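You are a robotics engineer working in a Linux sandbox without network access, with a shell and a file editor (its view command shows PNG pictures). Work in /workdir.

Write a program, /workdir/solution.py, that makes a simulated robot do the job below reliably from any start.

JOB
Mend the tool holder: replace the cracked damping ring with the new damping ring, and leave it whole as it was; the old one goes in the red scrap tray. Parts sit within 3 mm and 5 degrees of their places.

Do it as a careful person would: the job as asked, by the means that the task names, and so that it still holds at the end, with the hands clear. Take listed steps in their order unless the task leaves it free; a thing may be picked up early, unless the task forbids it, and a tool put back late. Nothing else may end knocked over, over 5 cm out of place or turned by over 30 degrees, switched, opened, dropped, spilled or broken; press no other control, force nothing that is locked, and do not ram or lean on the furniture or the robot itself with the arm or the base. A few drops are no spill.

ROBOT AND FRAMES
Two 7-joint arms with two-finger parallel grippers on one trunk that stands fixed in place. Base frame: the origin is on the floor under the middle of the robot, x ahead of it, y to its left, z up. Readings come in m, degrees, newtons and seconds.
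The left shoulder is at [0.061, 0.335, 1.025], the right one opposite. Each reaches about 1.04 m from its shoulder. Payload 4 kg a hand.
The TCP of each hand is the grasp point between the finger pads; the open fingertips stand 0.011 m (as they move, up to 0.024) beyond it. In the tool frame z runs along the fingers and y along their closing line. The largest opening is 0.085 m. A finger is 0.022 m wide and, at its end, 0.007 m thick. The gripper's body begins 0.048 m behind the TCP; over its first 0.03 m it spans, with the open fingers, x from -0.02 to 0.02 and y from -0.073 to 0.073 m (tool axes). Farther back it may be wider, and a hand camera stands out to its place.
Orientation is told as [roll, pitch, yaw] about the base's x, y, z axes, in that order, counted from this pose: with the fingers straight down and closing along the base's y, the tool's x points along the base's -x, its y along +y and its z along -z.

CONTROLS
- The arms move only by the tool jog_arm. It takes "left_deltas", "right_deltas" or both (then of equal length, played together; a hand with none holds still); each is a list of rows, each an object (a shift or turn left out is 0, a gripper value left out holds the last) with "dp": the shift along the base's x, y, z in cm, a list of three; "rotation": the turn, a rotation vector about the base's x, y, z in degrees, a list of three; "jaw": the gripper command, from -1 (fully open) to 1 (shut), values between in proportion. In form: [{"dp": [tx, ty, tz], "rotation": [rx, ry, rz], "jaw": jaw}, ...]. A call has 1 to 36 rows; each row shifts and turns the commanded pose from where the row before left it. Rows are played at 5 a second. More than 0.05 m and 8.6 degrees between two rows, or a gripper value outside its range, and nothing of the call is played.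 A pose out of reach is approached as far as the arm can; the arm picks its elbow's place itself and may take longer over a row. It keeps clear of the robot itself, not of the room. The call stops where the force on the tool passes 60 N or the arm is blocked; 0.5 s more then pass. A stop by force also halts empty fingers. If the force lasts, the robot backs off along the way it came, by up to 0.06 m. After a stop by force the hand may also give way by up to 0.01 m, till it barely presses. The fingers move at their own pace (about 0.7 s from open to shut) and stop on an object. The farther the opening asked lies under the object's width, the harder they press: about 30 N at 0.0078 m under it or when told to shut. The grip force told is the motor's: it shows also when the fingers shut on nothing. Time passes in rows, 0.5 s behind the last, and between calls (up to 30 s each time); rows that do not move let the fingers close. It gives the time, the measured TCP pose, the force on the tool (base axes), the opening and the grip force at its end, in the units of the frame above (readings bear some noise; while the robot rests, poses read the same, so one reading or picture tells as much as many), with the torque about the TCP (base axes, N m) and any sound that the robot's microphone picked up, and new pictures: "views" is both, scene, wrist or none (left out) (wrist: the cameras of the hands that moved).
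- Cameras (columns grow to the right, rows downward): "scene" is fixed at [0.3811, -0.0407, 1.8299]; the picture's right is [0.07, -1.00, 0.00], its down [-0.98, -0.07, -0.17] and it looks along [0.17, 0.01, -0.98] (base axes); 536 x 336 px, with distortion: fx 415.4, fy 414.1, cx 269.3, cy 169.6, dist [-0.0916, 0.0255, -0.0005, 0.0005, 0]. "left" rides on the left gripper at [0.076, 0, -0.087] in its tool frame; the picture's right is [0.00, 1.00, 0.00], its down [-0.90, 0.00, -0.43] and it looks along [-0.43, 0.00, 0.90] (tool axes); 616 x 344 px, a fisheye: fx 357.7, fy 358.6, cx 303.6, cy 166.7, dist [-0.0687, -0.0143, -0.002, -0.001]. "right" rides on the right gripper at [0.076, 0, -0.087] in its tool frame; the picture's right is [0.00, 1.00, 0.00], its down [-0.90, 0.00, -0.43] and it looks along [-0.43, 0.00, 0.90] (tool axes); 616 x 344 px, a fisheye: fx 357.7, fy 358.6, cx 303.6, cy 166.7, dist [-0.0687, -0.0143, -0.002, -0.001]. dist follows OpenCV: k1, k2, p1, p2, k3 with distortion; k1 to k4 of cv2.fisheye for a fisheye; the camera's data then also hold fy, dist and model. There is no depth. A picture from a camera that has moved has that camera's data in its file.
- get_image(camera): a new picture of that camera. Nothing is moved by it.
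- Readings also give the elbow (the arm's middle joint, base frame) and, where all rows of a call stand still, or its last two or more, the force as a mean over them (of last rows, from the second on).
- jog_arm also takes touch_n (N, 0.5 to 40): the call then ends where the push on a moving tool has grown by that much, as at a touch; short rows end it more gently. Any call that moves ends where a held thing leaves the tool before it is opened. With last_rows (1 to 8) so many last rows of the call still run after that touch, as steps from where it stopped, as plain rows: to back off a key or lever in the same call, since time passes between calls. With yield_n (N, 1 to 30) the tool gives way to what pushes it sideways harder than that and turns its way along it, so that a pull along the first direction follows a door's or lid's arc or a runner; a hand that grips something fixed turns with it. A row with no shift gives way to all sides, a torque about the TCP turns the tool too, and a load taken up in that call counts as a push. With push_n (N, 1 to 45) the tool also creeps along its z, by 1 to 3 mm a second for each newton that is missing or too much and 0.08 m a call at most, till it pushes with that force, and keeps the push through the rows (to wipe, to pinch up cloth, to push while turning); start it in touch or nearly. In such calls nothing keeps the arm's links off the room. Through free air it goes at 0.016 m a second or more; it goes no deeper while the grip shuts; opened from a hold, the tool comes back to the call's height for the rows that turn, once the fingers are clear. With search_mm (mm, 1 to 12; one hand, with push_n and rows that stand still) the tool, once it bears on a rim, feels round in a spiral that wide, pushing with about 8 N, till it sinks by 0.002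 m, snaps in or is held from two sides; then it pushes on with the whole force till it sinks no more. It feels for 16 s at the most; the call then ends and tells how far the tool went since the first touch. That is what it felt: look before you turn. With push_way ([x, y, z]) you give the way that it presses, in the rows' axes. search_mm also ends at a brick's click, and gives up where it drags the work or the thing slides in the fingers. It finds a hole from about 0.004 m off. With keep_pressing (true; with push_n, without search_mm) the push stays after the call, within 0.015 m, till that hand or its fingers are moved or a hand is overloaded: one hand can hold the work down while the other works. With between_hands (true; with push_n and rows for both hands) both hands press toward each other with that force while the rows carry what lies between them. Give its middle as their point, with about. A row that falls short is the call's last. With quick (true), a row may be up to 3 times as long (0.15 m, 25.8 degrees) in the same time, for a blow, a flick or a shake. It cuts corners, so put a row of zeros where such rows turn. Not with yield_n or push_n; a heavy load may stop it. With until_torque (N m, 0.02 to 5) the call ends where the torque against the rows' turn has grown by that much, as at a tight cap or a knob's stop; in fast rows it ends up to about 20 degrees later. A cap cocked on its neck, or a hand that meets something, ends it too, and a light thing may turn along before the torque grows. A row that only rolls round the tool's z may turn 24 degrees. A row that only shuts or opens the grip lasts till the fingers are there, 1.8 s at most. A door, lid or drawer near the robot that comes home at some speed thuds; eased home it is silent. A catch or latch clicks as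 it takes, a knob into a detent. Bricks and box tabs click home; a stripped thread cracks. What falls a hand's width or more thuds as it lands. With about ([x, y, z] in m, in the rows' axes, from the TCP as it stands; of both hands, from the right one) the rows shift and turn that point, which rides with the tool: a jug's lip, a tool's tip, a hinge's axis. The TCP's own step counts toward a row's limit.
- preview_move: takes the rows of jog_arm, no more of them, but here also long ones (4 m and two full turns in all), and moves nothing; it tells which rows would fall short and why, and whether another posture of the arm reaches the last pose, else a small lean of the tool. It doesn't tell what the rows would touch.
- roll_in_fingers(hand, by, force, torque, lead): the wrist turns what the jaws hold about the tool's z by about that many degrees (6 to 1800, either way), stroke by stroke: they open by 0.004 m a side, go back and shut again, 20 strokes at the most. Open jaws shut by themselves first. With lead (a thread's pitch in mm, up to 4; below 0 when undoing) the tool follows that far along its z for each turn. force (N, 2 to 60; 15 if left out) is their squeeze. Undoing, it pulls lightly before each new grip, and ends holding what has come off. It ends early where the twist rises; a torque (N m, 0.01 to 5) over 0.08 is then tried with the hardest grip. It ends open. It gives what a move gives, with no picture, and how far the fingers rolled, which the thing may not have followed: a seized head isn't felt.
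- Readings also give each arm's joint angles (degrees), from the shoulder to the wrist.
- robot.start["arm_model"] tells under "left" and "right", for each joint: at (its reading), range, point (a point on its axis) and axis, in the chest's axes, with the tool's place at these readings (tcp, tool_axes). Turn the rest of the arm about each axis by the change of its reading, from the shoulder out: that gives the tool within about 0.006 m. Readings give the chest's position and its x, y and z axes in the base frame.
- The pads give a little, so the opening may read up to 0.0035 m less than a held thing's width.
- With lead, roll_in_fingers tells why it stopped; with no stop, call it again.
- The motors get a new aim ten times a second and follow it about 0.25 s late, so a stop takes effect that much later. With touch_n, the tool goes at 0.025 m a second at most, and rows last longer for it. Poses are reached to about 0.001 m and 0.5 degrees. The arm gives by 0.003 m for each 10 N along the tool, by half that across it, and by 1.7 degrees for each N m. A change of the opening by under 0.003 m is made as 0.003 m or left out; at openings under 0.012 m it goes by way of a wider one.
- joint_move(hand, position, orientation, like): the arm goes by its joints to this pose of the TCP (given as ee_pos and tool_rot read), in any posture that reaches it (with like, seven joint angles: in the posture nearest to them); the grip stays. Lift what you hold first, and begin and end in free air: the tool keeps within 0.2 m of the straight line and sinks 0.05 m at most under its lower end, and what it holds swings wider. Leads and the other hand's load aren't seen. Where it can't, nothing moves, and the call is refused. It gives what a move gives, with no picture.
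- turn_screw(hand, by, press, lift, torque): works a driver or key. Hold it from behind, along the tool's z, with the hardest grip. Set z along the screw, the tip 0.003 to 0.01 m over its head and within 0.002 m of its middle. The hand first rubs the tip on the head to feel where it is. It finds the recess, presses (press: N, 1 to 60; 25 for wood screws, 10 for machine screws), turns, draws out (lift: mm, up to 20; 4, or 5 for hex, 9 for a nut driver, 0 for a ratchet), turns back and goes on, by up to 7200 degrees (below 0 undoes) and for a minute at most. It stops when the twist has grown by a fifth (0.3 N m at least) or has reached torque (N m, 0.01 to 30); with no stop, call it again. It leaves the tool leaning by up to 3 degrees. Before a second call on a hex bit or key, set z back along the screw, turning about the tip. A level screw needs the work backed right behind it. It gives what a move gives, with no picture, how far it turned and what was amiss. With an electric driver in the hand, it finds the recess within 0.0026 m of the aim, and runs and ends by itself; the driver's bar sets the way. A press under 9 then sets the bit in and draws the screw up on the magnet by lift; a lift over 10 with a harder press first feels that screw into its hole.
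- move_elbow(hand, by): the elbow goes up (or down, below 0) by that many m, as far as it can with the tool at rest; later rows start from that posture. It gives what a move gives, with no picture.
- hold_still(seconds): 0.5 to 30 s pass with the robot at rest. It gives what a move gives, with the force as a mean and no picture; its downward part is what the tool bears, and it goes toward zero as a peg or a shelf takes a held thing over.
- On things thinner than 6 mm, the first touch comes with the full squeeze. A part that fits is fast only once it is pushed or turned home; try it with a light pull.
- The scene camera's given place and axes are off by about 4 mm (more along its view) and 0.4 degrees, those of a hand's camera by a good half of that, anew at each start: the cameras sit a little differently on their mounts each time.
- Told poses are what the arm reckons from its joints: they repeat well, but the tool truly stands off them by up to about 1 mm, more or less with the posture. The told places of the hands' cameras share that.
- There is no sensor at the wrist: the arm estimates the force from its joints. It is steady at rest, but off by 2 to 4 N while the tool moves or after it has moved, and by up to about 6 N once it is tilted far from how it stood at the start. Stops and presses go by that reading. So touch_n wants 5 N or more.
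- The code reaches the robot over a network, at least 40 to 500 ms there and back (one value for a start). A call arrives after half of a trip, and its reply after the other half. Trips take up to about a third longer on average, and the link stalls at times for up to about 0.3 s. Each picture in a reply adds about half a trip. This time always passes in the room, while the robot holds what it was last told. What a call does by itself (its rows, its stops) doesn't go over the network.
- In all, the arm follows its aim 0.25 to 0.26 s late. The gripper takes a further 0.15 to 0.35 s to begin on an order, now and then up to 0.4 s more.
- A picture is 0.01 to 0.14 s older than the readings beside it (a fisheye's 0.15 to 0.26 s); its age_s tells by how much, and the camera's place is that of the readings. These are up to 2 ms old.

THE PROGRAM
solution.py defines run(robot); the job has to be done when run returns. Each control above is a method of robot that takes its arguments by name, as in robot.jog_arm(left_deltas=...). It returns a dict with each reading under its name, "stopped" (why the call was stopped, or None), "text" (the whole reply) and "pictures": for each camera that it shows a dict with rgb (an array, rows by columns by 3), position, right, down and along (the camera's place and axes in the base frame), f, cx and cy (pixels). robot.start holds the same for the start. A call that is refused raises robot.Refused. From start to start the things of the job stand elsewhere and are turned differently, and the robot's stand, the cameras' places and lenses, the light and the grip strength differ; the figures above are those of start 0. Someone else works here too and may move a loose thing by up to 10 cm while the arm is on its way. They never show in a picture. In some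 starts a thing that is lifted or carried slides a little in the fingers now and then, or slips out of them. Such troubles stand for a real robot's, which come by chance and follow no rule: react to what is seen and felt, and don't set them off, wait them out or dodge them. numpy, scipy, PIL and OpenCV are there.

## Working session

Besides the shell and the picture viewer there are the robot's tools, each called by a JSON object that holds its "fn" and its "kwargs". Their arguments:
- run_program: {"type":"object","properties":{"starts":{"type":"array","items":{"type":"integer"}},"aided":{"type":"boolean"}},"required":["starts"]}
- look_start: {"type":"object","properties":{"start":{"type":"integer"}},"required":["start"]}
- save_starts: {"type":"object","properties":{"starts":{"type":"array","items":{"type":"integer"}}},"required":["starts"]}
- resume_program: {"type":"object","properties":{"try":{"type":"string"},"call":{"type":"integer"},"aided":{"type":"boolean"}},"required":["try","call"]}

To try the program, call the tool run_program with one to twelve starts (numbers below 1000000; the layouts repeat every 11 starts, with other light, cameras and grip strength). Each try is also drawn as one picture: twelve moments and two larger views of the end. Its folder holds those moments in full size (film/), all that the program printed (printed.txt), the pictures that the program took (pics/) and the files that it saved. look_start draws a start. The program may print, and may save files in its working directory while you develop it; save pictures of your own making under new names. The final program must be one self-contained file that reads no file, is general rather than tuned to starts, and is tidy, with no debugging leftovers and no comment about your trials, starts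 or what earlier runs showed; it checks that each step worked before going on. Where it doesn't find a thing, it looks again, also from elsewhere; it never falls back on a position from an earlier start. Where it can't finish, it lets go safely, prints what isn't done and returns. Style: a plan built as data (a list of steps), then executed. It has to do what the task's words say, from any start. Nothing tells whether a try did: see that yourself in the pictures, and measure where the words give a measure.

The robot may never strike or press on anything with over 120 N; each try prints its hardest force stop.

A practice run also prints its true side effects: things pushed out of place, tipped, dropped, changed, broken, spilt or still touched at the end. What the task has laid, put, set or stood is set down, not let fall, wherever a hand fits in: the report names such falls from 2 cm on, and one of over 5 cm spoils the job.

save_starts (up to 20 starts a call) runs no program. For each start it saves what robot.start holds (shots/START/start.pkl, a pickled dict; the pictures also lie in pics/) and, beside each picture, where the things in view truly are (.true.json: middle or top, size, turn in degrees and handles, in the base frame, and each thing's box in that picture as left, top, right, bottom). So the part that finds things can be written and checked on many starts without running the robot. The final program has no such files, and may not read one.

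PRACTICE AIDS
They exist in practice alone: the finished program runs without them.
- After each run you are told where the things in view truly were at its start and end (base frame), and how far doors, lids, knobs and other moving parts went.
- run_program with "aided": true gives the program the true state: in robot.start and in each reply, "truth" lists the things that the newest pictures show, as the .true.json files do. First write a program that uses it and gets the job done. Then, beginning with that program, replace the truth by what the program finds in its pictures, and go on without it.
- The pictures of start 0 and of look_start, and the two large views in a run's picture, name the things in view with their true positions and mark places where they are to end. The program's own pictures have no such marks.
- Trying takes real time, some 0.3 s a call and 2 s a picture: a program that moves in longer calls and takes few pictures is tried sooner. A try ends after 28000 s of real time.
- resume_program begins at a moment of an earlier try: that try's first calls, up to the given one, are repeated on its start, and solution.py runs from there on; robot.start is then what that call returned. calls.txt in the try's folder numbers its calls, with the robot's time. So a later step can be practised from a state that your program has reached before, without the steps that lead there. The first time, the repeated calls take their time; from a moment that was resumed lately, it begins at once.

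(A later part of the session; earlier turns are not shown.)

{"fn": "run_program", "kwargs": {"starts": [25,22,43,44,45,46,48,50,52,54], "aided": true}}

```text
start 25: the program ran to its end; ended at 568 s after 305 calls; force stops 0; side effects: none; picture: runs/042_start25/film.png
truly, at the start (base frame, m): new damping ring middle [0.562, 0.015, 0.857], turned 50.0 degrees; locking sleeve middle [0.62, 0.14, 0.936], turned -90.0 degrees; dust cap middle [0.62, 0.14, 0.964], turned -90.0 degrees; cracked damping ring middle [0.62, 0.14, 0.912], turned -90.0 degrees; scrap tray top [0.56, 0.275, 0.854], turned -90.0 degrees; face gear middle [0.655, -0.11, 0.857], turned -90.0 degrees; grease brush middle [0.495, -0.32, 0.858], turned -90.0 degrees; scorched armature middle [0.57, -0.3, 0.871], turned -90.0 degrees
truly, at the end (base frame, m): new damping ring middle [0.62, 0.14, 0.912], turned 49.0 degrees; locking sleeve middle [0.62, 0.14, 0.936], turned -96.0 degrees; dust cap middle [0.62, 0.14, 0.964], turned -94.0 degrees; cracked damping ring middle [0.561, 0.274, 0.861], turned -88.0 degrees; scrap tray top [0.56, 0.275, 0.854], turned -90.0 degrees; red scrap tray middle [0.56, 0.275, 0.861], turned -90.0 degrees
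truly, parts that move: ball bearing started in its seat slides from 0 (shut) to 6 (open) mm: 0 at the start, 0 to 0 on the way, 0 at the end; press ram slides from 0 (shut) to 32 (open) mm: 0 at the start, 0 to 0 on the way, 0 at the end; fuse test key slides from 0 (shut) to 2 (open) mm: -0 at the start, -0 to -0 on the way, -0 at the end; crank gear in the case turns from 0 (shut) to 360 (open) degrees: -0 at the start, -0 to -0 on the way, -0 at the end
126s   the locking sleeve slipped out; trying again
219s   the cracked ring slipped out; trying again
362s   the locking sleeve slipped out; trying again
416s   the locking sleeve slipped out; trying again
566s The holder is mended and the cracked ring is in the scrap tray.

start 22: the program ran to its end; ended at 264 s after 148 calls; force stops 0; side effects: none; picture: runs/042_start22/film.png
truly, at the start (base frame, m): new damping ring middle [0.7, -0.164, 0.857], turned 135.0 degrees; locking sleeve middle [0.62, -0.06, 0.936], turned -90.0 degrees; dust cap middle [0.62, -0.06, 0.964], turned -90.0 degrees; cracked damping ring middle [0.62, -0.06, 0.912], turned -90.0 degrees; scrap tray top [0.56, 0.075, 0.854], turned -90.0 degrees; face gear middle [0.655, -0.31, 0.857], turned -90.0 degrees; red scrap tray middle [0.56, 0.075, 0.861], turned -90.0 degrees; scorched armature middle [0.57, -0.5, 0.871], turned -90.0 degrees; grease brush middle [0.495, -0.52, 0.858], turned -90.0 degrees
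truly, at the end (base frame, m): new damping ring middle [0.7, -0.164, 0.857], turned 135.0 degrees; locking sleeve middle [0.563, -0.251, 0.868], turned -90.0 degrees; dust cap middle [0.615, -0.178, 0.86], turned -90.0 degrees; cracked damping ring middle [0.62, -0.06, 0.912], turned -90.0 degrees; scrap tray top [0.56, 0.075, 0.854], turned -90.0 degrees; red scrap tray middle [0.56, 0.075, 0.861], turned -90.0 degrees; face gear middle [0.655, -0.31, 0.857], turned -90.0 degrees; ball bearing started in its seat middle [0.775, -0.35, 0.872], slid to 0.0 (shut 0.0, open 0.006); motor end shield middle [0.775, -0.35, 0.86], turned -90.0 degrees; press ram middle [0.94, -0.27, 1.042], slid to 0.0 (shut 0.0, open 0.032)
truly, parts that move: ball bearing started in its seat slides from 0 (shut) to 6 (open) mm: 0 at the start, 0 to 0 on the way, 0 at the end; press ram slides from 0 (shut) to 32 (open) mm: 0 at the start, 0 to 0 on the way, 0 at the end; fuse test key slides from 0 (shut) to 2 (open) mm: -0 at the start, -0 to -0 on the way, -0 at the end; press lever turns from 0 (shut) to 140 (open) degrees: -0 at the start, -0 to -0 on the way, -0 at the end; armature tester switch turns from -9 (shut) to 9 (open) degrees: -9 at the start, -9 to -9 on the way, -9 at the end
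84s   the dust cap slipped out; trying again
174s   the cracked ring slipped out; trying again
238s   the hand met something; trying again
242s   the hand met something; trying again
246s   the hand met something; trying again
247s   a pose is out of reach; trying again
248s   a pose is out of reach; trying again
249s   a pose is out of reach; trying again
250s   a pose is out of reach; trying again
251s   a pose is out of reach; trying again
252s   a pose is out of reach; trying again
253s   a pose is out of reach; trying again
254s   a pose is out of reach; trying again
255s   a pose is out of reach; trying again
256s   a pose is out of reach; trying again
257s   a pose is out of reach; trying again
257s Stopped: the cracked ring isn't in its place after 16 tries. Not done: put the cracked ring in the scrap tray; fit the new ring; fit the locking sleeve; fit the dust cap; press the dust cap home; see that the cracked ring is still in the tray.
260s   a pose is out of reach
262s   a pose is out of reach
264s   a pose is out of reach

start 43: the program ran to its end; ended at 366 s after 190 calls; force stops 0; side effects: holder ring worn was dropped, not set down; picture: runs/042_start43/film.png
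truly, at the start (base frame, m): new damping ring middle [0.485, -0.112, 0.857], turned -103.0 degrees; locking sleeve middle [0.62, 0.04, 0.936], turned -90.0 degrees; dust cap middle [0.62, 0.04, 0.964], turned -90.0 degrees; cracked damping ring middle [0.62, 0.04, 0.912], turned -90.0 degrees; scrap tray top [0.56, 0.175, 0.854], turned -90.0 degrees; red scrap tray middle [0.56, 0.175, 0.861], turned -90.0 degrees
truly, at the end (base frame, m): new damping ring middle [0.485, -0.112, 0.857], turned -103.0 degrees; locking sleeve middle [0.573, -0.062, 0.868], turned -90.0 degrees; dust cap middle [0.673, 0.137, 0.86], turned -92.0 degrees; cracked damping ring middle [1.056, -0.04, 0.874], turned 162.0 degrees; scrap tray top [0.56, 0.175, 0.854], turned -90.0 degrees; face gear middle [0.655, -0.21, 0.857], turned -90.0 degrees; ball bearing started in its seat middle [0.775, -0.25, 0.872], slid to 0.0 (shut 0.0, open 0.006); red scrap tray middle [0.56, 0.175, 0.861], turned -90.0 degrees; motor end shield middle [0.775, -0.25, 0.86], turned -90.0 degrees; press ram middle [0.94, -0.17, 1.042], slid to 0.0 (shut 0.0, open 0.032); new armature middle [0.645, -0.4, 0.871], turned -90.0 degrees; scorched armature middle [0.57, -0.4, 0.871], turned -90.0 degrees; grease brush middle [0.495, -0.42, 0.858], turned -90.0 degrees
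truly, parts that move: ball bearing started in its seat slides from 0 (shut) to 6 (open) mm: 0 at the start, 0 to 0 on the way, 0 at the end; press ram slides from 0 (shut) to 32 (open) mm: 0 at the start, 0 to 0 on the way, 0 at the end; crank gear in the case turns from 0 (shut) to 360 (open) degrees: -0 at the start, -0 to -0 on the way, -0 at the end; fuse test key slides from 0 (shut) to 2 (open) mm: -0 at the start, -0 to -0 on the way, -0 at the end; armature tester switch turns from -9 (shut) to 9 (open) degrees: -9 at the start, -9 to -9 on the way, -9 at the end
88s   the dust cap slipped out; trying again
177s   the cracked ring slipped out; trying again
238s   the cracked ring slipped out; trying again
359s Stopped: the cracked ring is nowhere to be seen. Not done: put the cracked ring in the scrap tray; fit the new ring; fit the locking sleeve; fit the dust cap; press the dust cap home; see that the cracked ring is still in the tray.

start 44: the program ran to its end; ended at 436 s after 271 calls; force stops 0; side effects: none; picture: runs/042_start44/film.png
truly, at the start (base frame, m): new damping ring middle [0.7, -0.164, 0.857], turned 135.0 degrees; locking sleeve middle [0.62, -0.06, 0.936], turned -90.0 degrees; dust cap middle [0.62, -0.06, 0.964], turned -90.0 degrees; cracked damping ring middle [0.62, -0.06, 0.912], turned -90.0 degrees; scrap tray top [0.56, 0.075, 0.854], turned -90.0 degrees; face gear middle [0.655, -0.31, 0.857], turned -90.0 degrees; red scrap tray middle [0.56, 0.075, 0.861], turned -90.0 degrees; scorched armature middle [0.57, -0.5, 0.871], turned -90.0 degrees; grease brush middle [0.495, -0.52, 0.858], turned -90.0 degrees
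truly, at the end (base frame, m): new damping ring middle [0.62, -0.06, 0.912], turned 128.0 degrees; locking sleeve middle [0.62, -0.06, 0.936], turned -88.0 degrees; dust cap middle [0.62, -0.06, 0.964], turned -86.0 degrees; cracked damping ring middle [0.56, 0.078, 0.861], turned -92.0 degrees; scrap tray top [0.56, 0.075, 0.854], turned -90.0 degrees; red scrap tray middle [0.56, 0.075, 0.861], turned -90.0 degrees; face gear middle [0.655, -0.31, 0.857], turned -90.0 degrees
truly, parts that move: ball bearing started in its seat slides from 0 (shut) to 6 (open) mm: 0 at the start, 0 to 0 on the way, 0 at the end; press ram slides from 0 (shut) to 32 (open) mm: 0 at the start, 0 to 0 on the way, 0 at the end; fuse test key slides from 0 (shut) to 2 (open) mm: -0 at the start, -0 to -0 on the way, -0 at the end; armature tester switch turns from -9 (shut) to 9 (open) degrees: -9 at the start, -9 to -9 on the way, -9 at the end
81s   the dust cap slipped out; trying again
131s   the dust cap slipped out; trying again
434s The holder is mended and the cracked ring is in the scrap tray.

start 45: the program ran to its end; ended at 437 s after 260 calls; force stops 0; side effects: none; picture: runs/042_start45/film.png
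truly, at the start (base frame, m): new damping ring middle [0.607, 0.001, 0.857], turned -71.0 degrees; locking sleeve middle [0.52, -0.01, 0.936], turned -90.0 degrees; dust cap middle [0.52, -0.01, 0.964], turned -90.0 degrees; cracked damping ring middle [0.52, -0.01, 0.912], turned -90.0 degrees; scrap tray top [0.46, 0.125, 0.854], turned -90.0 degrees; red scrap tray middle [0.46, 0.125, 0.861], turned -90.0 degrees; face gear middle [0.555, -0.26, 0.857], turned -90.0 degrees; ball bearing started in its seat middle [0.675, -0.3, 0.872], slid to 0.0 (shut 0.0, open 0.006); scorched armature middle [0.47, -0.45, 0.871], turned -90.0 degrees; motor end shield middle [0.675, -0.3, 0.86], turned -90.0 degrees; new armature middle [0.545, -0.45, 0.871], turned -90.0 degrees; grease brush middle [0.395, -0.47, 0.858], turned -90.0 degrees; press ram middle [0.84, -0.22, 1.042], slid to 0.0 (shut 0.0, open 0.032)
truly, at the end (base frame, m): new damping ring middle [0.52, -0.01, 0.912], turned -30.0 degrees; locking sleeve middle [0.52, -0.01, 0.936], turned -90.0 degrees; dust cap middle [0.52, -0.01, 0.964], turned -91.0 degrees; cracked damping ring middle [0.461, 0.125, 0.861], turned -88.0 degrees; scrap tray top [0.46, 0.125, 0.854], turned -90.0 degrees; red scrap tray middle [0.46, 0.125, 0.861], turned -90.0 degrees; face gear middle [0.555, -0.26, 0.857], turned -90.0 degrees
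truly, parts that move: ball bearing started in its seat slides from 0 (shut) to 6 (open) mm: 0 at the start, 0 to 0 on the way, 0 at the end; press ram slides from 0 (shut) to 32 (open) mm: 0 at the start, 0 to 0 on the way, 0 at the end; fuse test key slides from 0 (shut) to 2 (open) mm: -0 at the start, -0 to -0 on the way, -0 at the end; armature tester switch turns from -9 (shut) to 9 (open) degrees: -9 at the start, -9 to -9 on the way, -9 at the end
168s   the cracked ring slipped out; trying again
435s The holder is mended and the cracked ring is in the scrap tray.

start 46: the program ran to its end; ended at 414 s after 254 calls; force stops 0; side effects: none; picture: runs/042_start46/film.png
truly, at the start (base frame, m): new damping ring middle [0.545, -0.438, 0.857], turned -149.0 degrees; locking sleeve middle [0.431, -0.445, 0.936], turned -135.0 degrees; dust cap middle [0.431, -0.445, 0.964], turned -135.0 degrees; cracked damping ring middle [0.431, -0.445, 0.912], turned -135.0 degrees; scrap tray top [0.484, -0.307, 0.854], turned -135.0 degrees; red scrap tray middle [0.484, -0.307, 0.861], turned -135.0 degrees; face gear middle [0.279, -0.647, 0.857], turned -135.0 degrees; press ram middle [0.509, -0.82, 1.042], slid to 0.0 (shut 0.0, open 0.032); ball bearing started in its seat middle [0.336, -0.76, 0.872], slid to 0.0 (shut 0.0, open 0.006); motor end shield middle [0.336, -0.76, 0.86], turned -135.0 degrees; press lever middle [0.522, -0.903, 1.176], turned to -0.0 degrees (shut 0.0, open 140.0)
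truly, at the end (base frame, m): new damping ring middle [0.431, -0.445, 0.912], turned -148.0 degrees; locking sleeve middle [0.431, -0.445, 0.936], turned -135.0 degrees; dust cap middle [0.431, -0.445, 0.964], turned -135.0 degrees; cracked damping ring middle [0.485, -0.307, 0.861], turned -139.0 degrees; scrap tray top [0.484, -0.307, 0.854], turned -135.0 degrees; red scrap tray middle [0.484, -0.307, 0.861], turned -135.0 degrees; face gear middle [0.279, -0.647, 0.857], turned -135.0 degrees
truly, parts that move: press ram slides from 0 (shut) to 32 (open) mm: 0 at the start, 0 to 0 on the way, 0 at the end; ball bearing started in its seat slides from 0 (shut) to 6 (open) mm: 0 at the start, 0 to 0 on the way, 0 at the end; press lever turns from 0 (shut) to 140 (open) degrees: -0 at the start, -0 to -0 on the way, -0 at the end; fuse test key slides from 0 (shut) to 2 (open) mm: -0 at the start, -0 to -0 on the way, -0 at the end; armature tester switch turns from -9 (shut) to 9 (open) degrees: -9 at the start, -9 to -9 on the way, -9 at the end; crank gear in the case turns from 0 (shut) to 360 (open) degrees: -0 at the start, -0 to -0 on the way, -0 at the end
114s   the locking sleeve slipped out; trying again
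195s   the cracked ring slipped out; trying again
411s The holder is mended and the cracked ring is in the scrap tray.

start 48: the program ran to its end; ended at 396 s after 167 calls; force stops 0; side effects: none; picture: runs/042_start48/film.png
truly, at the start (base frame, m): new damping ring middle [0.492, -0.173, 0.857], turned -20.0 degrees; locking sleeve middle [0.57, -0.06, 0.936], turned -90.0 degrees; dust cap middle [0.57, -0.06, 0.964], turned -90.0 degrees; scrap tray top [0.51, 0.075, 0.854], turned -90.0 degrees; red scrap tray middle [0.51, 0.075, 0.861], turned -90.0 degrees; face gear middle [0.605, -0.31, 0.857], turned -90.0 degrees; scorched armature middle [0.52, -0.5, 0.871], turned -90.0 degrees; grease brush middle [0.445, -0.52, 0.858], turned -90.0 degrees; new armature middle [0.595, -0.5, 0.871], turned -90.0 degrees
truly, at the end (base frame, m): 
truly, parts that move: ball bearing started in its seat slides from 0 (shut) to 6 (open) mm: 0 at the start, 0 to 0 on the way, 0 at the end; press ram slides from 0 (shut) to 32 (open) mm: 0 at the start, 0 to 0 on the way, 0 at the end; fuse test key slides from 0 (shut) to 2 (open) mm: -0 at the start, -0 to -0 on the way, -0 at the end; armature tester switch turns from -9 (shut) to 9 (open) degrees: -9 at the start, -9 to -9 on the way, -9 at the end; press lever turns from 0 (shut) to 140 (open) degrees: -0 at the start, -0 to -0 on the way, -0 at the end; crank gear in the case turns from 0 (shut) to 360 (open) degrees: -0 at the start, -0 to -0 on the way, -0 at the end
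75s   the dust cap slipped out; trying again
126s   the dust cap slipped out; trying again
191s   the dust cap slipped out; trying again
225s   the dust cap has moved; trying again
387s Stopped: the dust cap is nowhere to be seen. Not done: take off the dust cap; take off the locking sleeve; put the cracked ring in the scrap tray; fit the new ring; fit the locking sleeve; fit the dust cap; press the dust cap home; see that the cracked ring is still in the tray.

start 50: the program ran to its end; ended at 510 s after 318 calls; force stops 0; side effects: none; picture: runs/042_start50/film.png
truly, at the start (base frame, m): new damping ring middle [0.658, 0.04, 0.857], turned 140.0 degrees; locking sleeve middle [0.67, 0.14, 0.936], turned -90.0 degrees; dust cap middle [0.67, 0.14, 0.964], turned -90.0 degrees; cracked damping ring middle [0.67, 0.14, 0.912], turned -90.0 degrees; scrap tray top [0.61, 0.275, 0.854], turned -90.0 degrees; grease brush middle [0.545, -0.32, 0.858], turned -90.0 degrees; scorched armature middle [0.62, -0.3, 0.871], turned -90.0 degrees; red scrap tray middle [0.61, 0.275, 0.861], turned -90.0 degrees; face gear middle [0.705, -0.11, 0.857], turned -90.0 degrees; new armature middle [0.695, -0.3, 0.871], turned -90.0 degrees
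truly, at the end (base frame, m): new damping ring middle [0.67, 0.14, 0.912], turned -164.0 degrees; locking sleeve middle [0.67, 0.14, 0.936], turned 78.0 degrees; dust cap middle [0.67, 0.14, 0.964], turned -107.0 degrees; cracked damping ring middle [0.607, 0.275, 0.861], turned -93.0 degrees; scrap tray top [0.61, 0.275, 0.854], turned -90.0 degrees; red scrap tray middle [0.61, 0.275, 0.861], turned -90.0 degrees
truly, parts that move: ball bearing started in its seat slides from 0 (shut) to 6 (open) mm: 0 at the start, 0 to 0 on the way, 0 at the end; press ram slides from 0 (shut) to 32 (open) mm: 0 at the start, 0 to 0 on the way, 0 at the end; crank gear in the case turns from 0 (shut) to 360 (open) degrees: -0 at the start, -0 to -0 on the way, -0 at the end; hammer armature turns from 0 (shut) to 360 (open) degrees: -0 at the start, -0 to -0 on the way, -0 at the end; fuse test key slides from 0 (shut) to 2 (open) mm: -0 at the start, -0 to -0 on the way, -0 at the end
76s   the dust cap slipped out; trying again
166s   the locking sleeve slipped out; trying again
214s   the locking sleeve slipped out; trying again
508s The holder is mended and the cracked ring is in the scrap tray.

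start 52: the program ran to its end; ended at 660 s after 408 calls; force stops 0; side effects: none; picture: runs/042_start52/film.png
truly, at the start (base frame, m): new damping ring middle [0.434, -0.528, 0.857], turned -119.0 degrees; locking sleeve middle [0.537, -0.481, 0.936], turned -135.0 degrees; dust cap middle [0.537, -0.481, 0.964], turned -135.0 degrees; cracked damping ring middle [0.537, -0.481, 0.912], turned -135.0 degrees; scrap tray top [0.591, -0.343, 0.854], turned -135.0 degrees; face gear middle [0.386, -0.682, 0.857], turned -135.0 degrees; red scrap tray middle [0.591, -0.343, 0.861], turned -135.0 degrees; ball bearing started in its seat middle [0.442, -0.795, 0.872], slid to 0.0 (shut 0.0, open 0.006); motor end shield middle [0.442, -0.795, 0.86], turned -135.0 degrees; scorched armature middle [0.191, -0.757, 0.871], turned -135.0 degrees; new armature middle [0.244, -0.81, 0.871], turned -135.0 degrees; press ram middle [0.615, -0.855, 1.042], slid to 0.0 (shut 0.0, open 0.032); grease brush middle [0.124, -0.718, 0.858], turned -135.0 degrees
truly, at the end (base frame, m): new damping ring middle [0.537, -0.481, 0.912], turned -141.0 degrees; locking sleeve middle [0.537, -0.481, 0.936], turned -141.0 degrees; dust cap middle [0.537, -0.481, 0.964], turned -135.0 degrees; cracked damping ring middle [0.591, -0.345, 0.86], turned 40.0 degrees; scrap tray top [0.591, -0.343, 0.854], turned -135.0 degrees; red scrap tray middle [0.591, -0.343, 0.861], turned -135.0 degrees; face gear middle [0.386, -0.682, 0.857], turned -135.0 degrees
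truly, parts that move: ball bearing started in its seat slides from 0 (shut) to 6 (open) mm: 0 at the start, 0 to 0 on the way, 0 at the end; press ram slides from 0 (shut) to 32 (open) mm: 0 at the start, 0 to 0 on the way, 0 at the end; fuse test key slides from 0 (shut) to 2 (open) mm: -0 at the start, -0 to -0 on the way, -0 at the end; crank gear in the case turns from 0 (shut) to 360 (open) degrees: -0 at the start, -0 to -0 on the way, -0 at the end
108s   the locking sleeve slipped out; trying again
186s   the cracked ring slipped out; trying again
350s   the cracked ring slipped out; trying again
408s   the cracked ring slipped out; trying again
658s The holder is mended and the cracked ring is in the scrap tray.

start 54: the program ran to its end; ended at 418 s after 249 calls; force stops 0; side effects: none; picture: runs/042_start54/film.png
truly, at the start (base frame, m): new damping ring middle [0.485, -0.112, 0.857], turned -103.0 degrees; locking sleeve middle [0.62, 0.04, 0.936], turned -90.0 degrees; dust cap middle [0.62, 0.04, 0.964], turned -90.0 degrees; cracked damping ring middle [0.62, 0.04, 0.912], turned -90.0 degrees; scrap tray top [0.56, 0.175, 0.854], turned -90.0 degrees; red scrap tray middle [0.56, 0.175, 0.861], turned -90.0 degrees; face gear middle [0.655, -0.21, 0.857], turned -90.0 degrees
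truly, at the end (base frame, m): new damping ring middle [0.62, 0.04, 0.912], turned -118.0 degrees; locking sleeve middle [0.62, 0.04, 0.936], turned -87.0 degrees; dust cap middle [0.62, 0.04, 0.964], turned 145.0 degrees; cracked damping ring middle [0.56, 0.176, 0.861], turned -84.0 degrees; scrap tray top [0.56, 0.175, 0.854], turned -90.0 degrees; red scrap tray middle [0.56, 0.175, 0.861], turned -90.0 degrees; grease brush middle [0.495, -0.42, 0.858], turned -90.0 degrees
truly, parts that move: ball bearing started in its seat slides from 0 (shut) to 6 (open) mm: 0 at the start, 0 to 0 on the way, 0 at the end; press ram slides from 0 (shut) to 32 (open) mm: 0 at the start, 0 to 0 on the way, 0 at the end; crank gear in the case turns from 0 (shut) to 360 (open) degrees: -0 at the start, -0 to -0 on the way, -0 at the end; fuse test key slides from 0 (shut) to 2 (open) mm: -0 at the start, -0 to -0 on the way, -0 at the end
79s   the dust cap slipped out; trying again
137s   the dust cap slipped out; trying again
193s   the locking sleeve slipped out; trying again
416s The holder is mended and the cracked ring is in the scrap tray.
```

```bash
cd /workdir && ls runs | tail -15 && wc -l dev/main.py && cat dev/f3.py && cat dev/wrap.py 2>/dev/null | head -120
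```

```text
041_start2042
041_start2052
041_start2064
041_start30
041_start6
042_start22
042_start25
042_start43
042_start44
042_start45
042_start46
042_start48
042_start50
042_start52
042_start54
1136 dev/main.py
_P={'dust cap':0.35,'locking sleeve':0.35,'new ring':0.35,'cracked ring':0.45};_MAXF=4

# ======== development only
import pickle, time, traceback
_N={'dust cap':CAP,'locking sleeve':SLEEVE,'cracked damping ring':OLD_RING,'new damping ring':NEW_RING}
_OUT=[];_LOG=[];_T={};_J=[None]
np.set_printoptions(precision=1,suppress=True,linewidth=250)
def _say(*a): _OUT.append(' '.join(map(str,a)))
_print=print
def print(*a): _say('!!',*a); _print('%.0fs'%_Rob.clock,*a)
class _Rob:
    clock=0;n=0
    def __init__(s,r): s.r=r; s.start=r.start; s.Refused=r.Refused; s.note(r.start)
    def note(s,r):
        _Rob.clock=r.get('clock',_Rob.clock)
        for t in r.get('truth',[]):
            k=_N.get(t['name'],t['name'])
            if k in _N.values() or k=='red scrap tray':
                o=_T.get(k); j=_J[0]
                if o and (np.linalg.norm(np.array(o['centre'])-t['centre'])>0.0015 or abs(o['tilt']-t['tilt'])>2): _say('        T',t['name'],t['centre'],'yaw',t['yaw'],'tilt',t['tilt'])
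                _T[k]=t
    def __getattr__(s,name):
        def f(**kw):
            r=_fault(s.r,name,kw); _Rob.n+=name!='preview_move'
            if name=='preview_move':
                if 'every row' not in r['text']: _say('    PREVIEW',r['text'][:110].replace('\n',' '))
                return r
            h=kw.get('hand') or ('left' if 'left_deltas' in kw else 'right' if 'right_deltas' in kw else None)
            if h and name!='preview_move':
                o={k:v for k,v in kw.items() if k in('touch_n','push_n','search_mm','views')}
                _say('%3d %5.1f'%(_Rob.n,r['clock']),name[:3],np.array(r[h+'_ee_pos'])*1000,np.round(r[h+'_tool_rot']),'F',np.round(r[h+'_ft_force']),'w %.1f gf %.1f'%(r[h+'_gripper_width']*1000,r[h+'_gripper_force']),o or '',(r['stopped'] or '').split(': ',1)[-1][:40],r.get('heard') or '','SHORT' if 'out of reach' in r['text'] else '')
            s.note(r)
            if r.get('pictures'): _LOG.append(dict(n=_Rob.n,side=h,r={k:v for k,v in r.items() if k!='text'},tag='',T={getattr(k,'name',k):v for k,v in _T.items()}))
            return r
        return f
def _err(part,pose):
    t=_T.get(part)
    if pose is None: return None
    return str(pose.centre*1000)+' tilt %.0f dir %.0f'%(tilt(pose.axis),bearing(pose.axis))+(' ERR %s ttilt %s'%((pose.centre-t['centre'])*1000,t['tilt']) if t else '')
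def _state(j): return dict(bench=j.bench,spindle=j.spindle,tray=tuple(j.tray),cam=j.hand.camera_error,poses={p.name:tuple(v) for p,v in j.poses.items()},in_hand=j.in_hand and tuple(j.in_hand),work_yaw=j.work_yaw)
def _patch(cls,name,before=None,after=None):
    f=getattr(cls,name)
    def g(s,*a,**k):
        if before: before(s,*a,**k)
        r=f(s,*a,**k)
        if after: after(s,r,*a,**k)
        return r
    setattr(cls,name,g)
_SC=[]
_patch(Matcher,'refine',after=lambda s,r,*a,**k:_SC.append(round(float(r[0]),2)))
def _b(j,part,pic,**k): _SC.clear(); _LOG[-1].update(tag='rec',part=part.name,around=j.hand.point,state=_state(j))
_patch(Job,'recognise',_b,lambda j,r,part,*a,**k:_say('    REC',part.name,_SC,_err(part,r)))
def _g(j,r,part,around,reach,*a):
    if reach>0.05: _LOG[-1].update(tag='rec',part=part.name,around=around,state=_state(j))
    else: _LOG[-1].update(tag='inspect',part=part.name,around=around,state=_state(j))
_patch(Job,'guesses',after=_g)
_patch(Matcher,'search',after=lambda m,r,*a,**k:_say('    SEARCH',m.part.name,len(m.pictures),' '.join('%.2f@%.0f,%.0f,%.0f/%.0f'%(s,*p.centre*1000,tilt(p.axis)) for s,p in r[:4])))
_patch(Job,'inspect',after=lambda j,r,part,*a:_say('    INSPECT',part.name,_err(part,r)))
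def _e(j,r):
    h=j.hand; _LOG[-1].update(tag='held',part=j.held.name,state=_state(j))
    _say('    HELD',j.held.name,_SC,j.in_hand.centre*1000,'lean %.0f'%j.upright_lean(),_err(j.held,Pose(h.point+h.axes@j.in_hand.centre,h.axes@j.in_hand.axis)))
_patch(Job,'examine_load',lambda j:_SC.clear(),_e)
_patch(Job,'locate_tray',after=lambda j,r:_say('    TRAY',j.tray.centre*1000,j.tray.sides*1000,_T.get('red scrap tray',{}).get('centre')))
_patch(Job,'survey',lambda j:_J.__setitem__(0,j),lambda j,r:_say('    SURVEY',j.bench,j.spindle*1000,j.hand.side,[p.name for p in j.poses]))
_patch(Job,'measure_spindle',lambda j:_SC.clear(),lambda j,r:_say('    MEASURE',_SC,'%.4f'%j.bench,j.spindle*1000,j.hand.camera_error*1000))
_patch(Job,'changes',after=lambda j,r,part:_say('    CHANGES',np.array(r)*1000))
for _n in ('park','scrap','fit','press_home','take','push_along_spindle'): _patch(Job,_n,lambda j,p,*a,_n=_n:_say('==',_n,p.name))
_P={};_MAXF=0;_F=dict(n=0,jaw=0)
def _fault(r,name,kw):
    j=_J[0]; key=next((k for k in kw if k.endswith('_deltas')),None)
    if name=='jog_arm':
        rows=kw[key]
        for row in rows: _F['jaw']=row.get('jaw',_F['jaw'])
        if j and j.held and len(rows)>=4 and 'dp' in rows[0] and len(kw)==1 and _F['n']<_MAXF and _F['rng'].random()<_P.get(j.held.name,0):
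            _F['n']+=1; k=int(_F['rng'].integers(0,len(rows)-2)); _say('!! FAULT',j.held.name,k,len(rows))
            rows=[dict(x) for x in rows[:k+4]]; rows[k]['jaw']=1-2*(2*j.held.radius+0.007)/0.085
            r.jog_arm(**{key:rows}); out=r.jog_arm(**{key:[{'jaw':_F['jaw']}]}); _Rob.n+=1
            out['stopped']='the held thing left the tool'; return out
    return getattr(r,name)(**kw)
_run=run
def run(robot):
    _F['rng']=np.random.default_rng(int(robot.start['pictures']['scene']['rgb'][::9,::9].sum()))
    try: _run(_Rob(robot))
    finally:
        open('log.txt','w').write('\n'.join(_OUT)+'\n'); pickle.dump(_LOG,open('log2.pkl','wb'))
```

```bash
cd /workdir && sed -n 1,420p dev/main.py
```

```text
"""Mend the tool holder: swap its cracked damping ring for the new one.

Cap and sleeve come off and are parked on the mat, the cracked ring goes into the
scrap tray, then new ring, sleeve and cap go back on and the cap is pressed home.
Every part is looked for before it is taken and again after it is let go, so one
that has been moved or has slipped is found and taken anew.
"""
from collections import namedtuple
from itertools import product

import cv2
import numpy as np
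from scipy.spatial.transform import Rotation

MM = 0.001
UP = np.array([0.0, 0.0, 1.0])

# ---------------------------------------------------------------- the things

# A part is a tube. `bores` are its inner radii at top and bottom, `seat` is the height
# of its middle over the bench when fitted, `depth` how far the TCP stays above that
# middle in a grasp and `grip` the opening asked. `lines` are the circles that show on
# it: (radius in mm, height over the middle in mm, kind, weight).
Part = namedtuple("Part", "name radius half bores seat depth grip tint lines")
Pose = namedtuple("Pose", "centre axis")
Patch = namedtuple("Patch", "centre sides angle area")
Reach = namedtuple("Reach", "point yaw lean")

# Tints of the log colour ratios: hue and its leeway in degrees, least and greatest strength.
ORANGE, BROWN, RED, GREEN = (61, 24, 0.24, 3), (31, 16, 0.15, 0.6), (13, 16, 0.6, 3), (150, 35, 0.11, 1)

RING_LINES = ((23.9, 6, "edge", 1), (23.9, -6, "edge", 1), (15.2, 6, "edge", 1), (15.2, -6, "edge", 1),
              (20, 6, "face", 1), (20, -6, "face", 1), (24, 0, "face", 1))
CAP_LINES = ((19.6, 10, "edge", 1.3), (20.9, -10, "edge", 1.3), (7.6, 8.6, "edge", 1), (7.5, 4.4, "hole", 1),
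             (14.3, -10, "edge", 1.5), (20.2, 4.4, "groove", 2),
             (14, 10, "face", 1), (17.5, -10, "face", 1), (20.9, -2, "face", 1))
SLEEVE_LINES = ((25.8, 17.5, "edge", 0.7), (25.8, -17.5, "edge", 0.7), (15.2, 17.5, "hole", 1.5),
                (15.2, -17.5, "hole", 1.5), (25.8, 14.6, "band", 2.5),
                (21, 17.5, "face", 1), (21, -17.5, "face", 1), (25.8, 0, "face", 1))

CAP = Part("dust cap", 0.021, 0.010, (0.008, 0.0143), 0.114, 0.016, 0.034, None, CAP_LINES)
SLEEVE = Part("locking sleeve", 0.026, 0.0175, (0.0155, 0.0155), 0.0855, 0.0175, 0.044, None, SLEEVE_LINES)
OLD_RING = Part("cracked ring", 0.024, 0.0065, (0.0155, 0.0155), 0.0615, 0.013, 0.0, BROWN, RING_LINES)
NEW_RING = Part("new ring", 0.024, 0.0065, (0.0155, 0.0155), 0.0615, 0.0165, 0.042, ORANGE, RING_LINES)

NOSE = 0.118                                       # the spindle's top, over the bench
HOLDER = ((0.060, 0.012), (0.037, 0.022), (0.028, 0.055), (0.015, NOSE))   # (radius, height)
PLATE_SIDE = 0.09
TRAY_SIDES, TRAY_RIM, TRAY_FLOOR = np.array([0.11, 0.13]), 0.022, 0.004

PLAN = [
    ("find the holder and the tray", "survey"),
    ("measure the spindle", "measure_spindle"),
    ("take off the dust cap", "park", CAP),
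    ("take off the locking sleeve", "park", SLEEVE),
    ("put the cracked ring in the scrap tray", "scrap", OLD_RING),
    ("fit the new ring", "fit", NEW_RING),
    ("fit the locking sleeve", "fit", SLEEVE),
    ("fit the dust cap", "fit", CAP),
    ("press the dust cap home", "press_home", CAP),
    ("see that the cracked ring is still in the tray", "scrap", OLD_RING),
]

TRIES = 16
AIMS = (0, 1.5, -1.5, 3, -3)    # mm along the tool's x, tried in turn where a part won't go onto the spindle
FINGER_TIP = 0.0235             # beyond the TCP, with the fingers partly shut
PAD_GIVE = 0.0005
UPPER_ARM, FOREARM, WRIST = 0.42, 0.314, 0.3095      # the last from wrist to TCP
ARM_SPAN = (0.28, 0.725)
CELL = 0.0025
GRID = np.stack(np.meshgrid(np.arange(0.0, 1.2, CELL), np.arange(-1.0, 1.0, CELL), indexing="ij"), -1)


class Mishap(Exception):
    """A move went wrong; looking again and retrying may mend it."""


class Unfinished(Exception):
    """A step can't be done."""


# ---------------------------------------------------------------- geometry

def unit(v):
    return v / np.maximum(np.linalg.norm(v, axis=-1, keepdims=True), 1e-9)


def wrap(degrees):
    return (degrees + 180) % 360 - 180


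def bearing(v):
    return np.degrees(np.arctan2(v[1], v[0]))


def tilt(axis):
    return np.degrees(np.arccos(np.clip(axis[2], -1, 1)))


def slant(axis):
    """Degrees by which a part is off standing on an end or lying on its side."""
    return abs(wrap(4 * tilt(axis))) / 4


def apart(a, b):
    """Distance between two points, seen from above."""
    return np.linalg.norm(np.asarray(a)[..., :2] - np.asarray(b)[..., :2], axis=-1)


def tool_axes(yaw, lean, roll=0.0):
    """The tool's x, y, z as columns. A positive lean lifts the hand's camera."""
    return Rotation.from_euler("xyz", [roll, lean, yaw], degrees=True).as_matrix() * [-1, 1, -1]


def at_height(goal, height):
    return goal._replace(point=np.array([*goal.point[:2], height]))


def stand_height(part, axis):
    """How high a part's middle is over what it rests on."""
    return part.half * abs(axis[2]) + part.radius * np.hypot(axis[0], axis[1])


def cell(points):
    index = np.round((np.asarray(points)[..., :2] - GRID[0, 0]) / CELL).astype(int)
    return tuple(np.moveaxis(np.clip(index, 0, np.array(GRID.shape[:2]) - 1), -1, 0))


def disc(radius):
    return cv2.getStructuringElement(cv2.MORPH_ELLIPSE, (2 * round(radius / CELL) + 1,) * 2)


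def beyond_rim(patch, points):
    """How far points lie outside a tray's rim; below 0 inside it."""
    cos, sin = np.cos(patch.angle), np.sin(patch.angle)
    local = (np.asarray(points)[..., :2] - patch.centre) @ np.array([[cos, -sin], [sin, cos]])
    return np.max(abs(local) - TRAY_SIDES / 2, axis=-1)


def hand_points(opening):
    """Points that fill the gripper and its camera, in the tool frame."""
    pad = opening / 2 / MM
    boxes = [((-11, 11), (pad, pad + 8), (-10, 21), 6), ((-13, 13), (pad, pad + 24), (-45, -12), 12),
             ((-22, 22), (0, 75), (-78, -46), 15), ((-52, 52), (0, 52), (-320, -82), 26),
             ((45, 92), (0, 16), (-104, -71), 12)]
    points = np.vstack([list(product(*(np.linspace(a, b, int(np.ceil((b - a) / step)) + 1) for a, b in sides)))
                        for *sides, step in boxes])
    return np.vstack([points, points * [1, -1, 1]]) * MM


# ---------------------------------------------------------------- seeing

def sample(image, pixels):
    return cv2.remap(image, pixels[..., 0], pixels[..., 1], cv2.INTER_LINEAR, borderMode=cv2.BORDER_REPLICATE)


class Picture:
    """A camera picture as brightness and colour relative to the greys in it."""

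    def __init__(self, shot, shift=0.0):
        self.eye = np.float32(np.array(shot["position"]) + shift)
        u, _, v = np.linalg.svd(np.array([shot["right"], shot["down"], shot["along"]], float))
        self.axes = np.float32(u @ v)
        self.focal, self.middle = np.float32([shot["f"], shot["fy"]]), np.float32([shot["cx"], shot["cy"]])
        self.dist, self.fisheye = np.float32(shot["dist"]), shot["model"] == "fisheye"
        logs = np.log(cv2.GaussianBlur(shot["rgb"].astype(np.float32), (0, 0), 0.6) + 12)
        colourful = np.ptp(logs, axis=2)
        logs -= np.median(logs[colourful <= max(0.3, np.percentile(colourful, 5))], axis=0)
        self.layers = np.dstack([logs.mean(2), logs[..., 0] - logs[..., 1], logs[..., 1] - logs[..., 2]])
        self.open_view = np.pad(np.ones(np.array(logs.shape[:2]) - 6, np.uint8), 3)
        self.cache = {}

    def project(self, points):
        x, y, z = np.tensordot(self.axes, np.float32(points) - self.eye, (1, -1))
        if self.fisheye:
            r = np.hypot(x, y) + 1e-9
            angle = np.arctan2(r, z)
            gain = angle * np.polyval(np.float32([*self.dist[::-1], 1]), np.minimum(angle * angle, 1.5)) / r
            x, y = x * gain, y * gain
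        else:
            k1, k2, p1, p2, k3 = self.dist
            x, y = x / z, y / z
            r2 = x * x + y * y
            gain = np.polyval(np.float32([k3, k2, k1, 1]), r2)
            x, y = x * gain + 2 * p1 * x * y + p2 * (r2 + 2 * x * x), y * gain + p1 * (r2 + 2 * y * y) + 2 * p2 * x * y
        return np.stack([x, y], -1) * self.focal + self.middle

    def shows(self, pixels):
        return sample(self.open_view, pixels) > 0

    def hide(self, corners):
        """Rules out the pixels that a convex body covers."""
        cv2.fillConvexPoly(self.open_view, cv2.convexHull(self.project(corners).astype(np.int32)), 0)

    def tinted(self, tint):
        """From 0 to 1, how well each pixel has that tint (None is grey)."""
        colour = cv2.GaussianBlur(self.layers[..., 1:], (0, 0), 0.8)
        strength = np.linalg.norm(colour, axis=2) + 1e-6
        if tint is None:
            return np.clip((0.22 - strength) / 0.1, 0, 1)
        hue, leeway, least, most = tint
        off = abs(wrap(np.degrees(np.arctan2(colour[..., 1], colour[..., 0])) - hue))
        return np.clip((leeway - off) / 7, 0, 1) * np.clip(3 * np.minimum(strength / least, most / strength) - 2, 0, 1)

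    def blurred(self, tint, sigma):
        """Brightness, two colour ratios and the tint, blurred."""
        key = (tint, max(round(sigma, 1), 0.3))
        if key not in self.cache:
            self.cache[key] = cv2.GaussianBlur(np.dstack([self.layers, self.tinted(tint)]), (0, 0), key[1])
        return self.cache[key]

    def flat(self, image, height):
        """An image of this camera, or its upper rows, laid onto GRID at that height; and the cells it covers."""
        pixels = self.project(np.dstack([GRID, np.full(GRID.shape[:2], height)]))
        steep = apart(GRID, self.eye) < 1.6 * (self.eye[2] - height)
        return sample(image, pixels), self.shows(pixels) & steep & (pixels[..., 1] < len(image))

    def patches(self, tint, height, bridge=2 * MM):
        tinted, covered = self.flat(self.tinted(tint), height)
        return find_patches(covered & (tinted > 0.5), bridge)


def find_patches(mask, bridge):
    """The rectangles round a GRID mask's blobs, short side first, the largest blob first."""
    speck = np.ones((2, 2), np.uint8)
    mask = cv2.dilate(cv2.erode(mask.astype(np.uint8), speck, anchor=(0, 0)), speck, anchor=(1, 1))
    labels = cv2.connectedComponents(cv2.dilate(mask, disc(bridge)))[1][mask > 0]
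    marked, patches = np.float32(GRID[mask > 0]), []
    for label in np.unique(labels):
        points = marked[labels == label]
        centre, sides, angle = cv2.minAreaRect(points)
        angle += 90 * (sides[0] > sides[1])
        patches.append(Patch(np.array(centre), np.sort(sides), np.radians(angle), cv2.contourArea(cv2.convexHull(points))))
    return sorted(patches, key=lambda patch: -patch.area)


def outline(part, eye, centres, axes, count):
    """For many poses at once, yields each line's kind, points, the way across it and the visible length per point."""
    high = np.sum((eye - centres) * axes, 1, keepdims=True)
    out = eye - centres - high * axes
    far = np.linalg.norm(out, axis=1, keepdims=True) + 1e-9
    towards = out / far
    aside = np.cross(axes, towards)
    angles = (np.arange(count, dtype=np.float32) + 0.5) * 2 * np.pi / count
    cos, sin = np.cos(angles), np.sin(angles)
    radial = cos[:, None] * towards[:, None] + sin[:, None] * aside[:, None]
    normal = np.cross(cos[:, None] * aside[:, None] - sin[:, None] * towards[:, None], unit(eye - centres)[:, None])
    face, bore = np.sign(high) * part.half, np.where(high > 0, *np.float32(part.bores))
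    face_on = np.clip(3 * (abs(high) - part.half) / far, 0, 1)
    for radius, height, kind, weight in part.lines:
        radius, height = radius * MM, height * MM
        depth = abs(height - face)
        if radius > part.radius - 2 * MM:
            seen = far * cos > radius
        else:
            k = (face - height) / (high - height + 1e-9)
            seen = face_on * (depth < 0.025) * (np.hypot(radius * cos * (1 - k) + k * far, radius * sin * (1 - k)) < bore)
        seen = np.maximum(seen, face_on * (depth < 2 * MM))
        points = (centres + height * axes)[:, None] + radius * radial
        yield kind, points, normal * np.sign(high - height)[..., None], seen * (weight * 2 * np.pi * radius / count)
    graze, steps = np.minimum(part.radius / far, 1), count // 8
    heights = ((np.arange(steps, dtype=np.float32) + 0.5) * 2 / steps - 1) * part.half
    for side in (-1, 1):
        normal = graze * towards + side * np.sqrt(1 - graze ** 2) * aside
        points = (centres + part.radius * normal)[:, None] + heights[:, None] * axes[:, None]
        shortening = np.linalg.norm(np.cross(axes[:, None], unit(eye - points)), axis=2, keepdims=True)
        yield "edge", points, normal[:, None] * shortening, (far > part.radius) * np.full(steps, 2 * part.half / steps)


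class Matcher:
    """Finds the pose in which a part's lines lie best on one or more pictures."""

    CHANCE = {"edge": 0.6, "hole": 0.8, "band": 0.5, "groove": 0.1}
    PALENESS = {"band": np.float32([1.6, 1.2, 1.2, 0]), "groove": np.float32([-4, 0, 0, 0])}

    def __init__(self, part, pictures, nose=None, oddness=None, squash=None):
        self.part, self.pictures, self.nose, self.oddness, self.squash = part, pictures, nose, oddness, squash

    def behind_spindle(self, eye, points):
        ray, offset = eye - points, points - self.nose.astype(np.float32)
        nearest = -np.sum(offset[..., :2] * ray[..., :2], -1) / (np.sum(ray[..., :2] ** 2, -1) + 1e-9)
        along = np.clip(np.minimum(nearest, -offset[..., 2] / (ray[..., 2] + 1e-9)), 0, 1)
        return (offset[..., 2] < 0) & (apart(offset, -along[..., None] * ray) < 0.0135)

    def evidence(self, picture, centres, axes, scale):
        """How well one picture shows each pose, from contrasts over about `scale` metres."""
        part, eye = self.part, picture.eye
        pixel = float(np.linalg.norm(centres.mean(0) - eye) / picture.focal[0])
        count, scale = (24 if scale > 1.5 * MM else 64), max(float(scale), 0.9 * pixel)
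        image = picture.blurred(part.tint, 0.6 * scale / pixel)
        threaded = self.nose is not None and apart(centres, self.nose)[:, None] < 0.01
        edges, tinted, faces = np.zeros((3, len(centres)))
        for kind, points, across, length in outline(part, eye, centres, axes, count):
            if not length.any():
                continue
            if self.squash is not None:
                points = centres[:, None] + (points - centres[:, None]) @ self.squash
            size, pixels = np.linalg.norm(across, axis=2), picture.project(points)
            length = length * size * picture.shows(pixels) / (2 * np.pi * part.radius)
            if self.nose is not None:
                length = length * ~self.behind_spindle(eye, points)
            if kind == "face":
                tinted += np.sum(length * sample(image, pixels)[..., 3], 1)
                faces += np.sum(length, 1)
                continue
            width = scale + MM * (kind == "band")
            step = picture.project(points + across * (width / (size[..., None] + 1e-9))) - pixels
            outer, inner = sample(image, pixels + step), sample(image, pixels - step)
            if kind == "edge":
                contrast = np.linalg.norm((outer - inner)[..., :4 if part.tint else 3], axis=2)
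            elif kind == "hole":
                contrast = (outer - inner)[..., 0]
                contrast = np.where(threaded, abs(contrast), contrast)
            else:
                middle, paleness = sample(image, pixels), self.PALENESS[kind]
                contrast = np.minimum((middle - outer) @ paleness, (middle - inner) @ paleness)
            edges += np.sum(length * (np.log1p(np.maximum(contrast, 0) / 0.1) - self.CHANCE[kind]), 1)
        share = np.minimum(tinted / (0.75 * faces + 1e-9), 1)
        return np.minimum(edges, edges * share) + (tinted if part.tint else 0) - (faces - tinted)

    def scores(self, centres, axes, scale):
        centres, axes = np.float32(centres), np.float32(axes)
        scores = np.mean([self.evidence(picture, centres, axes, scale) for picture in self.pictures], axis=0)
        return scores - (self.oddness(self.part, centres, axes) if self.oddness else 0)

    def refine(self, pose, spread, sway, rounds=13):
        """Score and best pose within about `spread` metres (x, y, z) and `sway` degrees of a guess."""
        random = np.random.default_rng(0)
        first = unit(np.cross(pose.axis, [0.3, 0.7, 0.1]))
        sways = np.radians(sway) * np.array([first, np.cross(pose.axis, first)])
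        mean, cover = np.zeros(5), np.eye(5)
        for turn in range(rounds):
            steps = random.multivariate_normal(mean, cover, 120 if turn else 500)
            scale = max(0.4 * MM, min(2 * MM, 0.6 * np.max(spread)) * 0.75 ** turn)
            scores = self.scores(pose.centre + steps[:, :3] * spread, unit(pose.axis + steps[:, 3:] @ sways), scale)
            best = steps[np.argsort(-scores)[:20]] - mean
            mean, cover = mean + best.mean(0), 0.25 * cover + 0.75 * best.T @ best / len(best)
        pose = Pose(pose.centre + mean[:3] * spread, unit(pose.axis + mean[3:] @ sways))
        return self.scores(pose.centre[None], pose.axis[None], 0.4 * MM)[0], pose

    def search(self, centres, axes, keep=8):
        """(score, pose) pairs refined from the most promising of many guesses, the best first."""
        scores = np.concatenate([self.scores(centres[i:i + 1000], axes[i:i + 1000], 2.5 * MM)
                                 for i in range(0, len(centres), 1000)])
        found = []
        for _ in range(keep):
            best = np.argmax(scores)
            found.append(self.refine(Pose(centres[best], axes[best]), 3.5 * MM, 9))
            scores[(np.linalg.norm(centres - centres[best], axis=1) < 0.012) & (axes @ axes[best] > 0.85)] = -np.inf
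        return sorted(found, key=lambda match: -match[0])


# ---------------------------------------------------------------- moving

class Hand:
    """One arm. Its poses are a TCP point, a yaw and a lean about the level closing line."""

    def __init__(self, robot, side):
        self.robot, self.side, self.reply = robot, side, robot.start
        self.sign = 1 if side == "left" else -1
        self.shoulder = np.array([0.061, 0.335 * self.sign, 1.025])
        self.camera_error, self.last_sound = np.zeros(3), ""

    def reading(self, name):
        return self.reply[f"{self.side}_{name}"]

    @property
    def point(self):
        return np.array(self.reading("ee_pos"))

    @property
    def yaw(self):
        return self.reading("tool_rot")[2]

    @property
    def pose(self):
        return Reach(self.point, self.yaw, self.reading("tool_rot")[1])

    @property
    def axes(self):
        return tool_axes(*self.reading("tool_rot")[::-1])

    @property
    def grips_something(self):
        return self.reading("gripper_force") > 0.5 and self.reading("gripper_width") > 0.012

    def easy_yaw(self, point):
        """The yaw that leaves the last joint in the middle of its range."""
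        return bearing(np.asarray(point) - self.shoulder) + 180

    def unwound(self, point, yaw):
        return self.easy_yaw(point) + wrap(yaw - self.easy_yaw(point))

    def play(self, rows, **options):
        """Plays rows and tells why they were stopped, or ''."""
        for first in range(0, len(rows), 36):
            self.reply = self.robot.jog_arm(**{f"{self.side}_deltas": rows[first:first + 36]}, **options)
            self.last_sound = self.reply.get("heard") or self.last_sound
            if "out of reach" in self.reply["text"]:
                raise Mishap("a pose is out of reach")
            if self.reply["stopped"]:
                return self.reply["stopped"]
        return ""

    def rows(self, goals, pace, turn=8):
        """Rows that lead from the present pose through some goals, in steps of `pace` metres and `turn` degrees."""
        roll, lean, yaw = self.reading("tool_rot")
        point, begin, rows = self.point, np.array([roll, lean, self.unwound(self.point, yaw)]), []
        for goal in goals:
            end = np.array([0, goal.lean, self.unwound(goal.point, goal.yaw)])
            count = int(np.ceil(max(np.linalg.norm(goal.point - point) / pace, np.sum(abs(end - begin)) / turn, 1)))
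            turns = Rotation.from_euler("xyz", np.linspace(begin, end, count + 1), degrees=True)
            rows += [{"dp": (100 * (goal.point - point) / count).tolist(), "rotation": step.tolist()}
                     for step in (turns[1:] * turns[:-1].inv()).as_rotvec(degrees=True)]
            point, begin = goal.point, end
        return rows

    def can_follow(self, goals):
        rows = self.rows(goals, 0.08, 20)[:36]
        return "every row is in reach" in self.robot.preview_move(**{f"{self.side}_deltas": rows})["text"]
```

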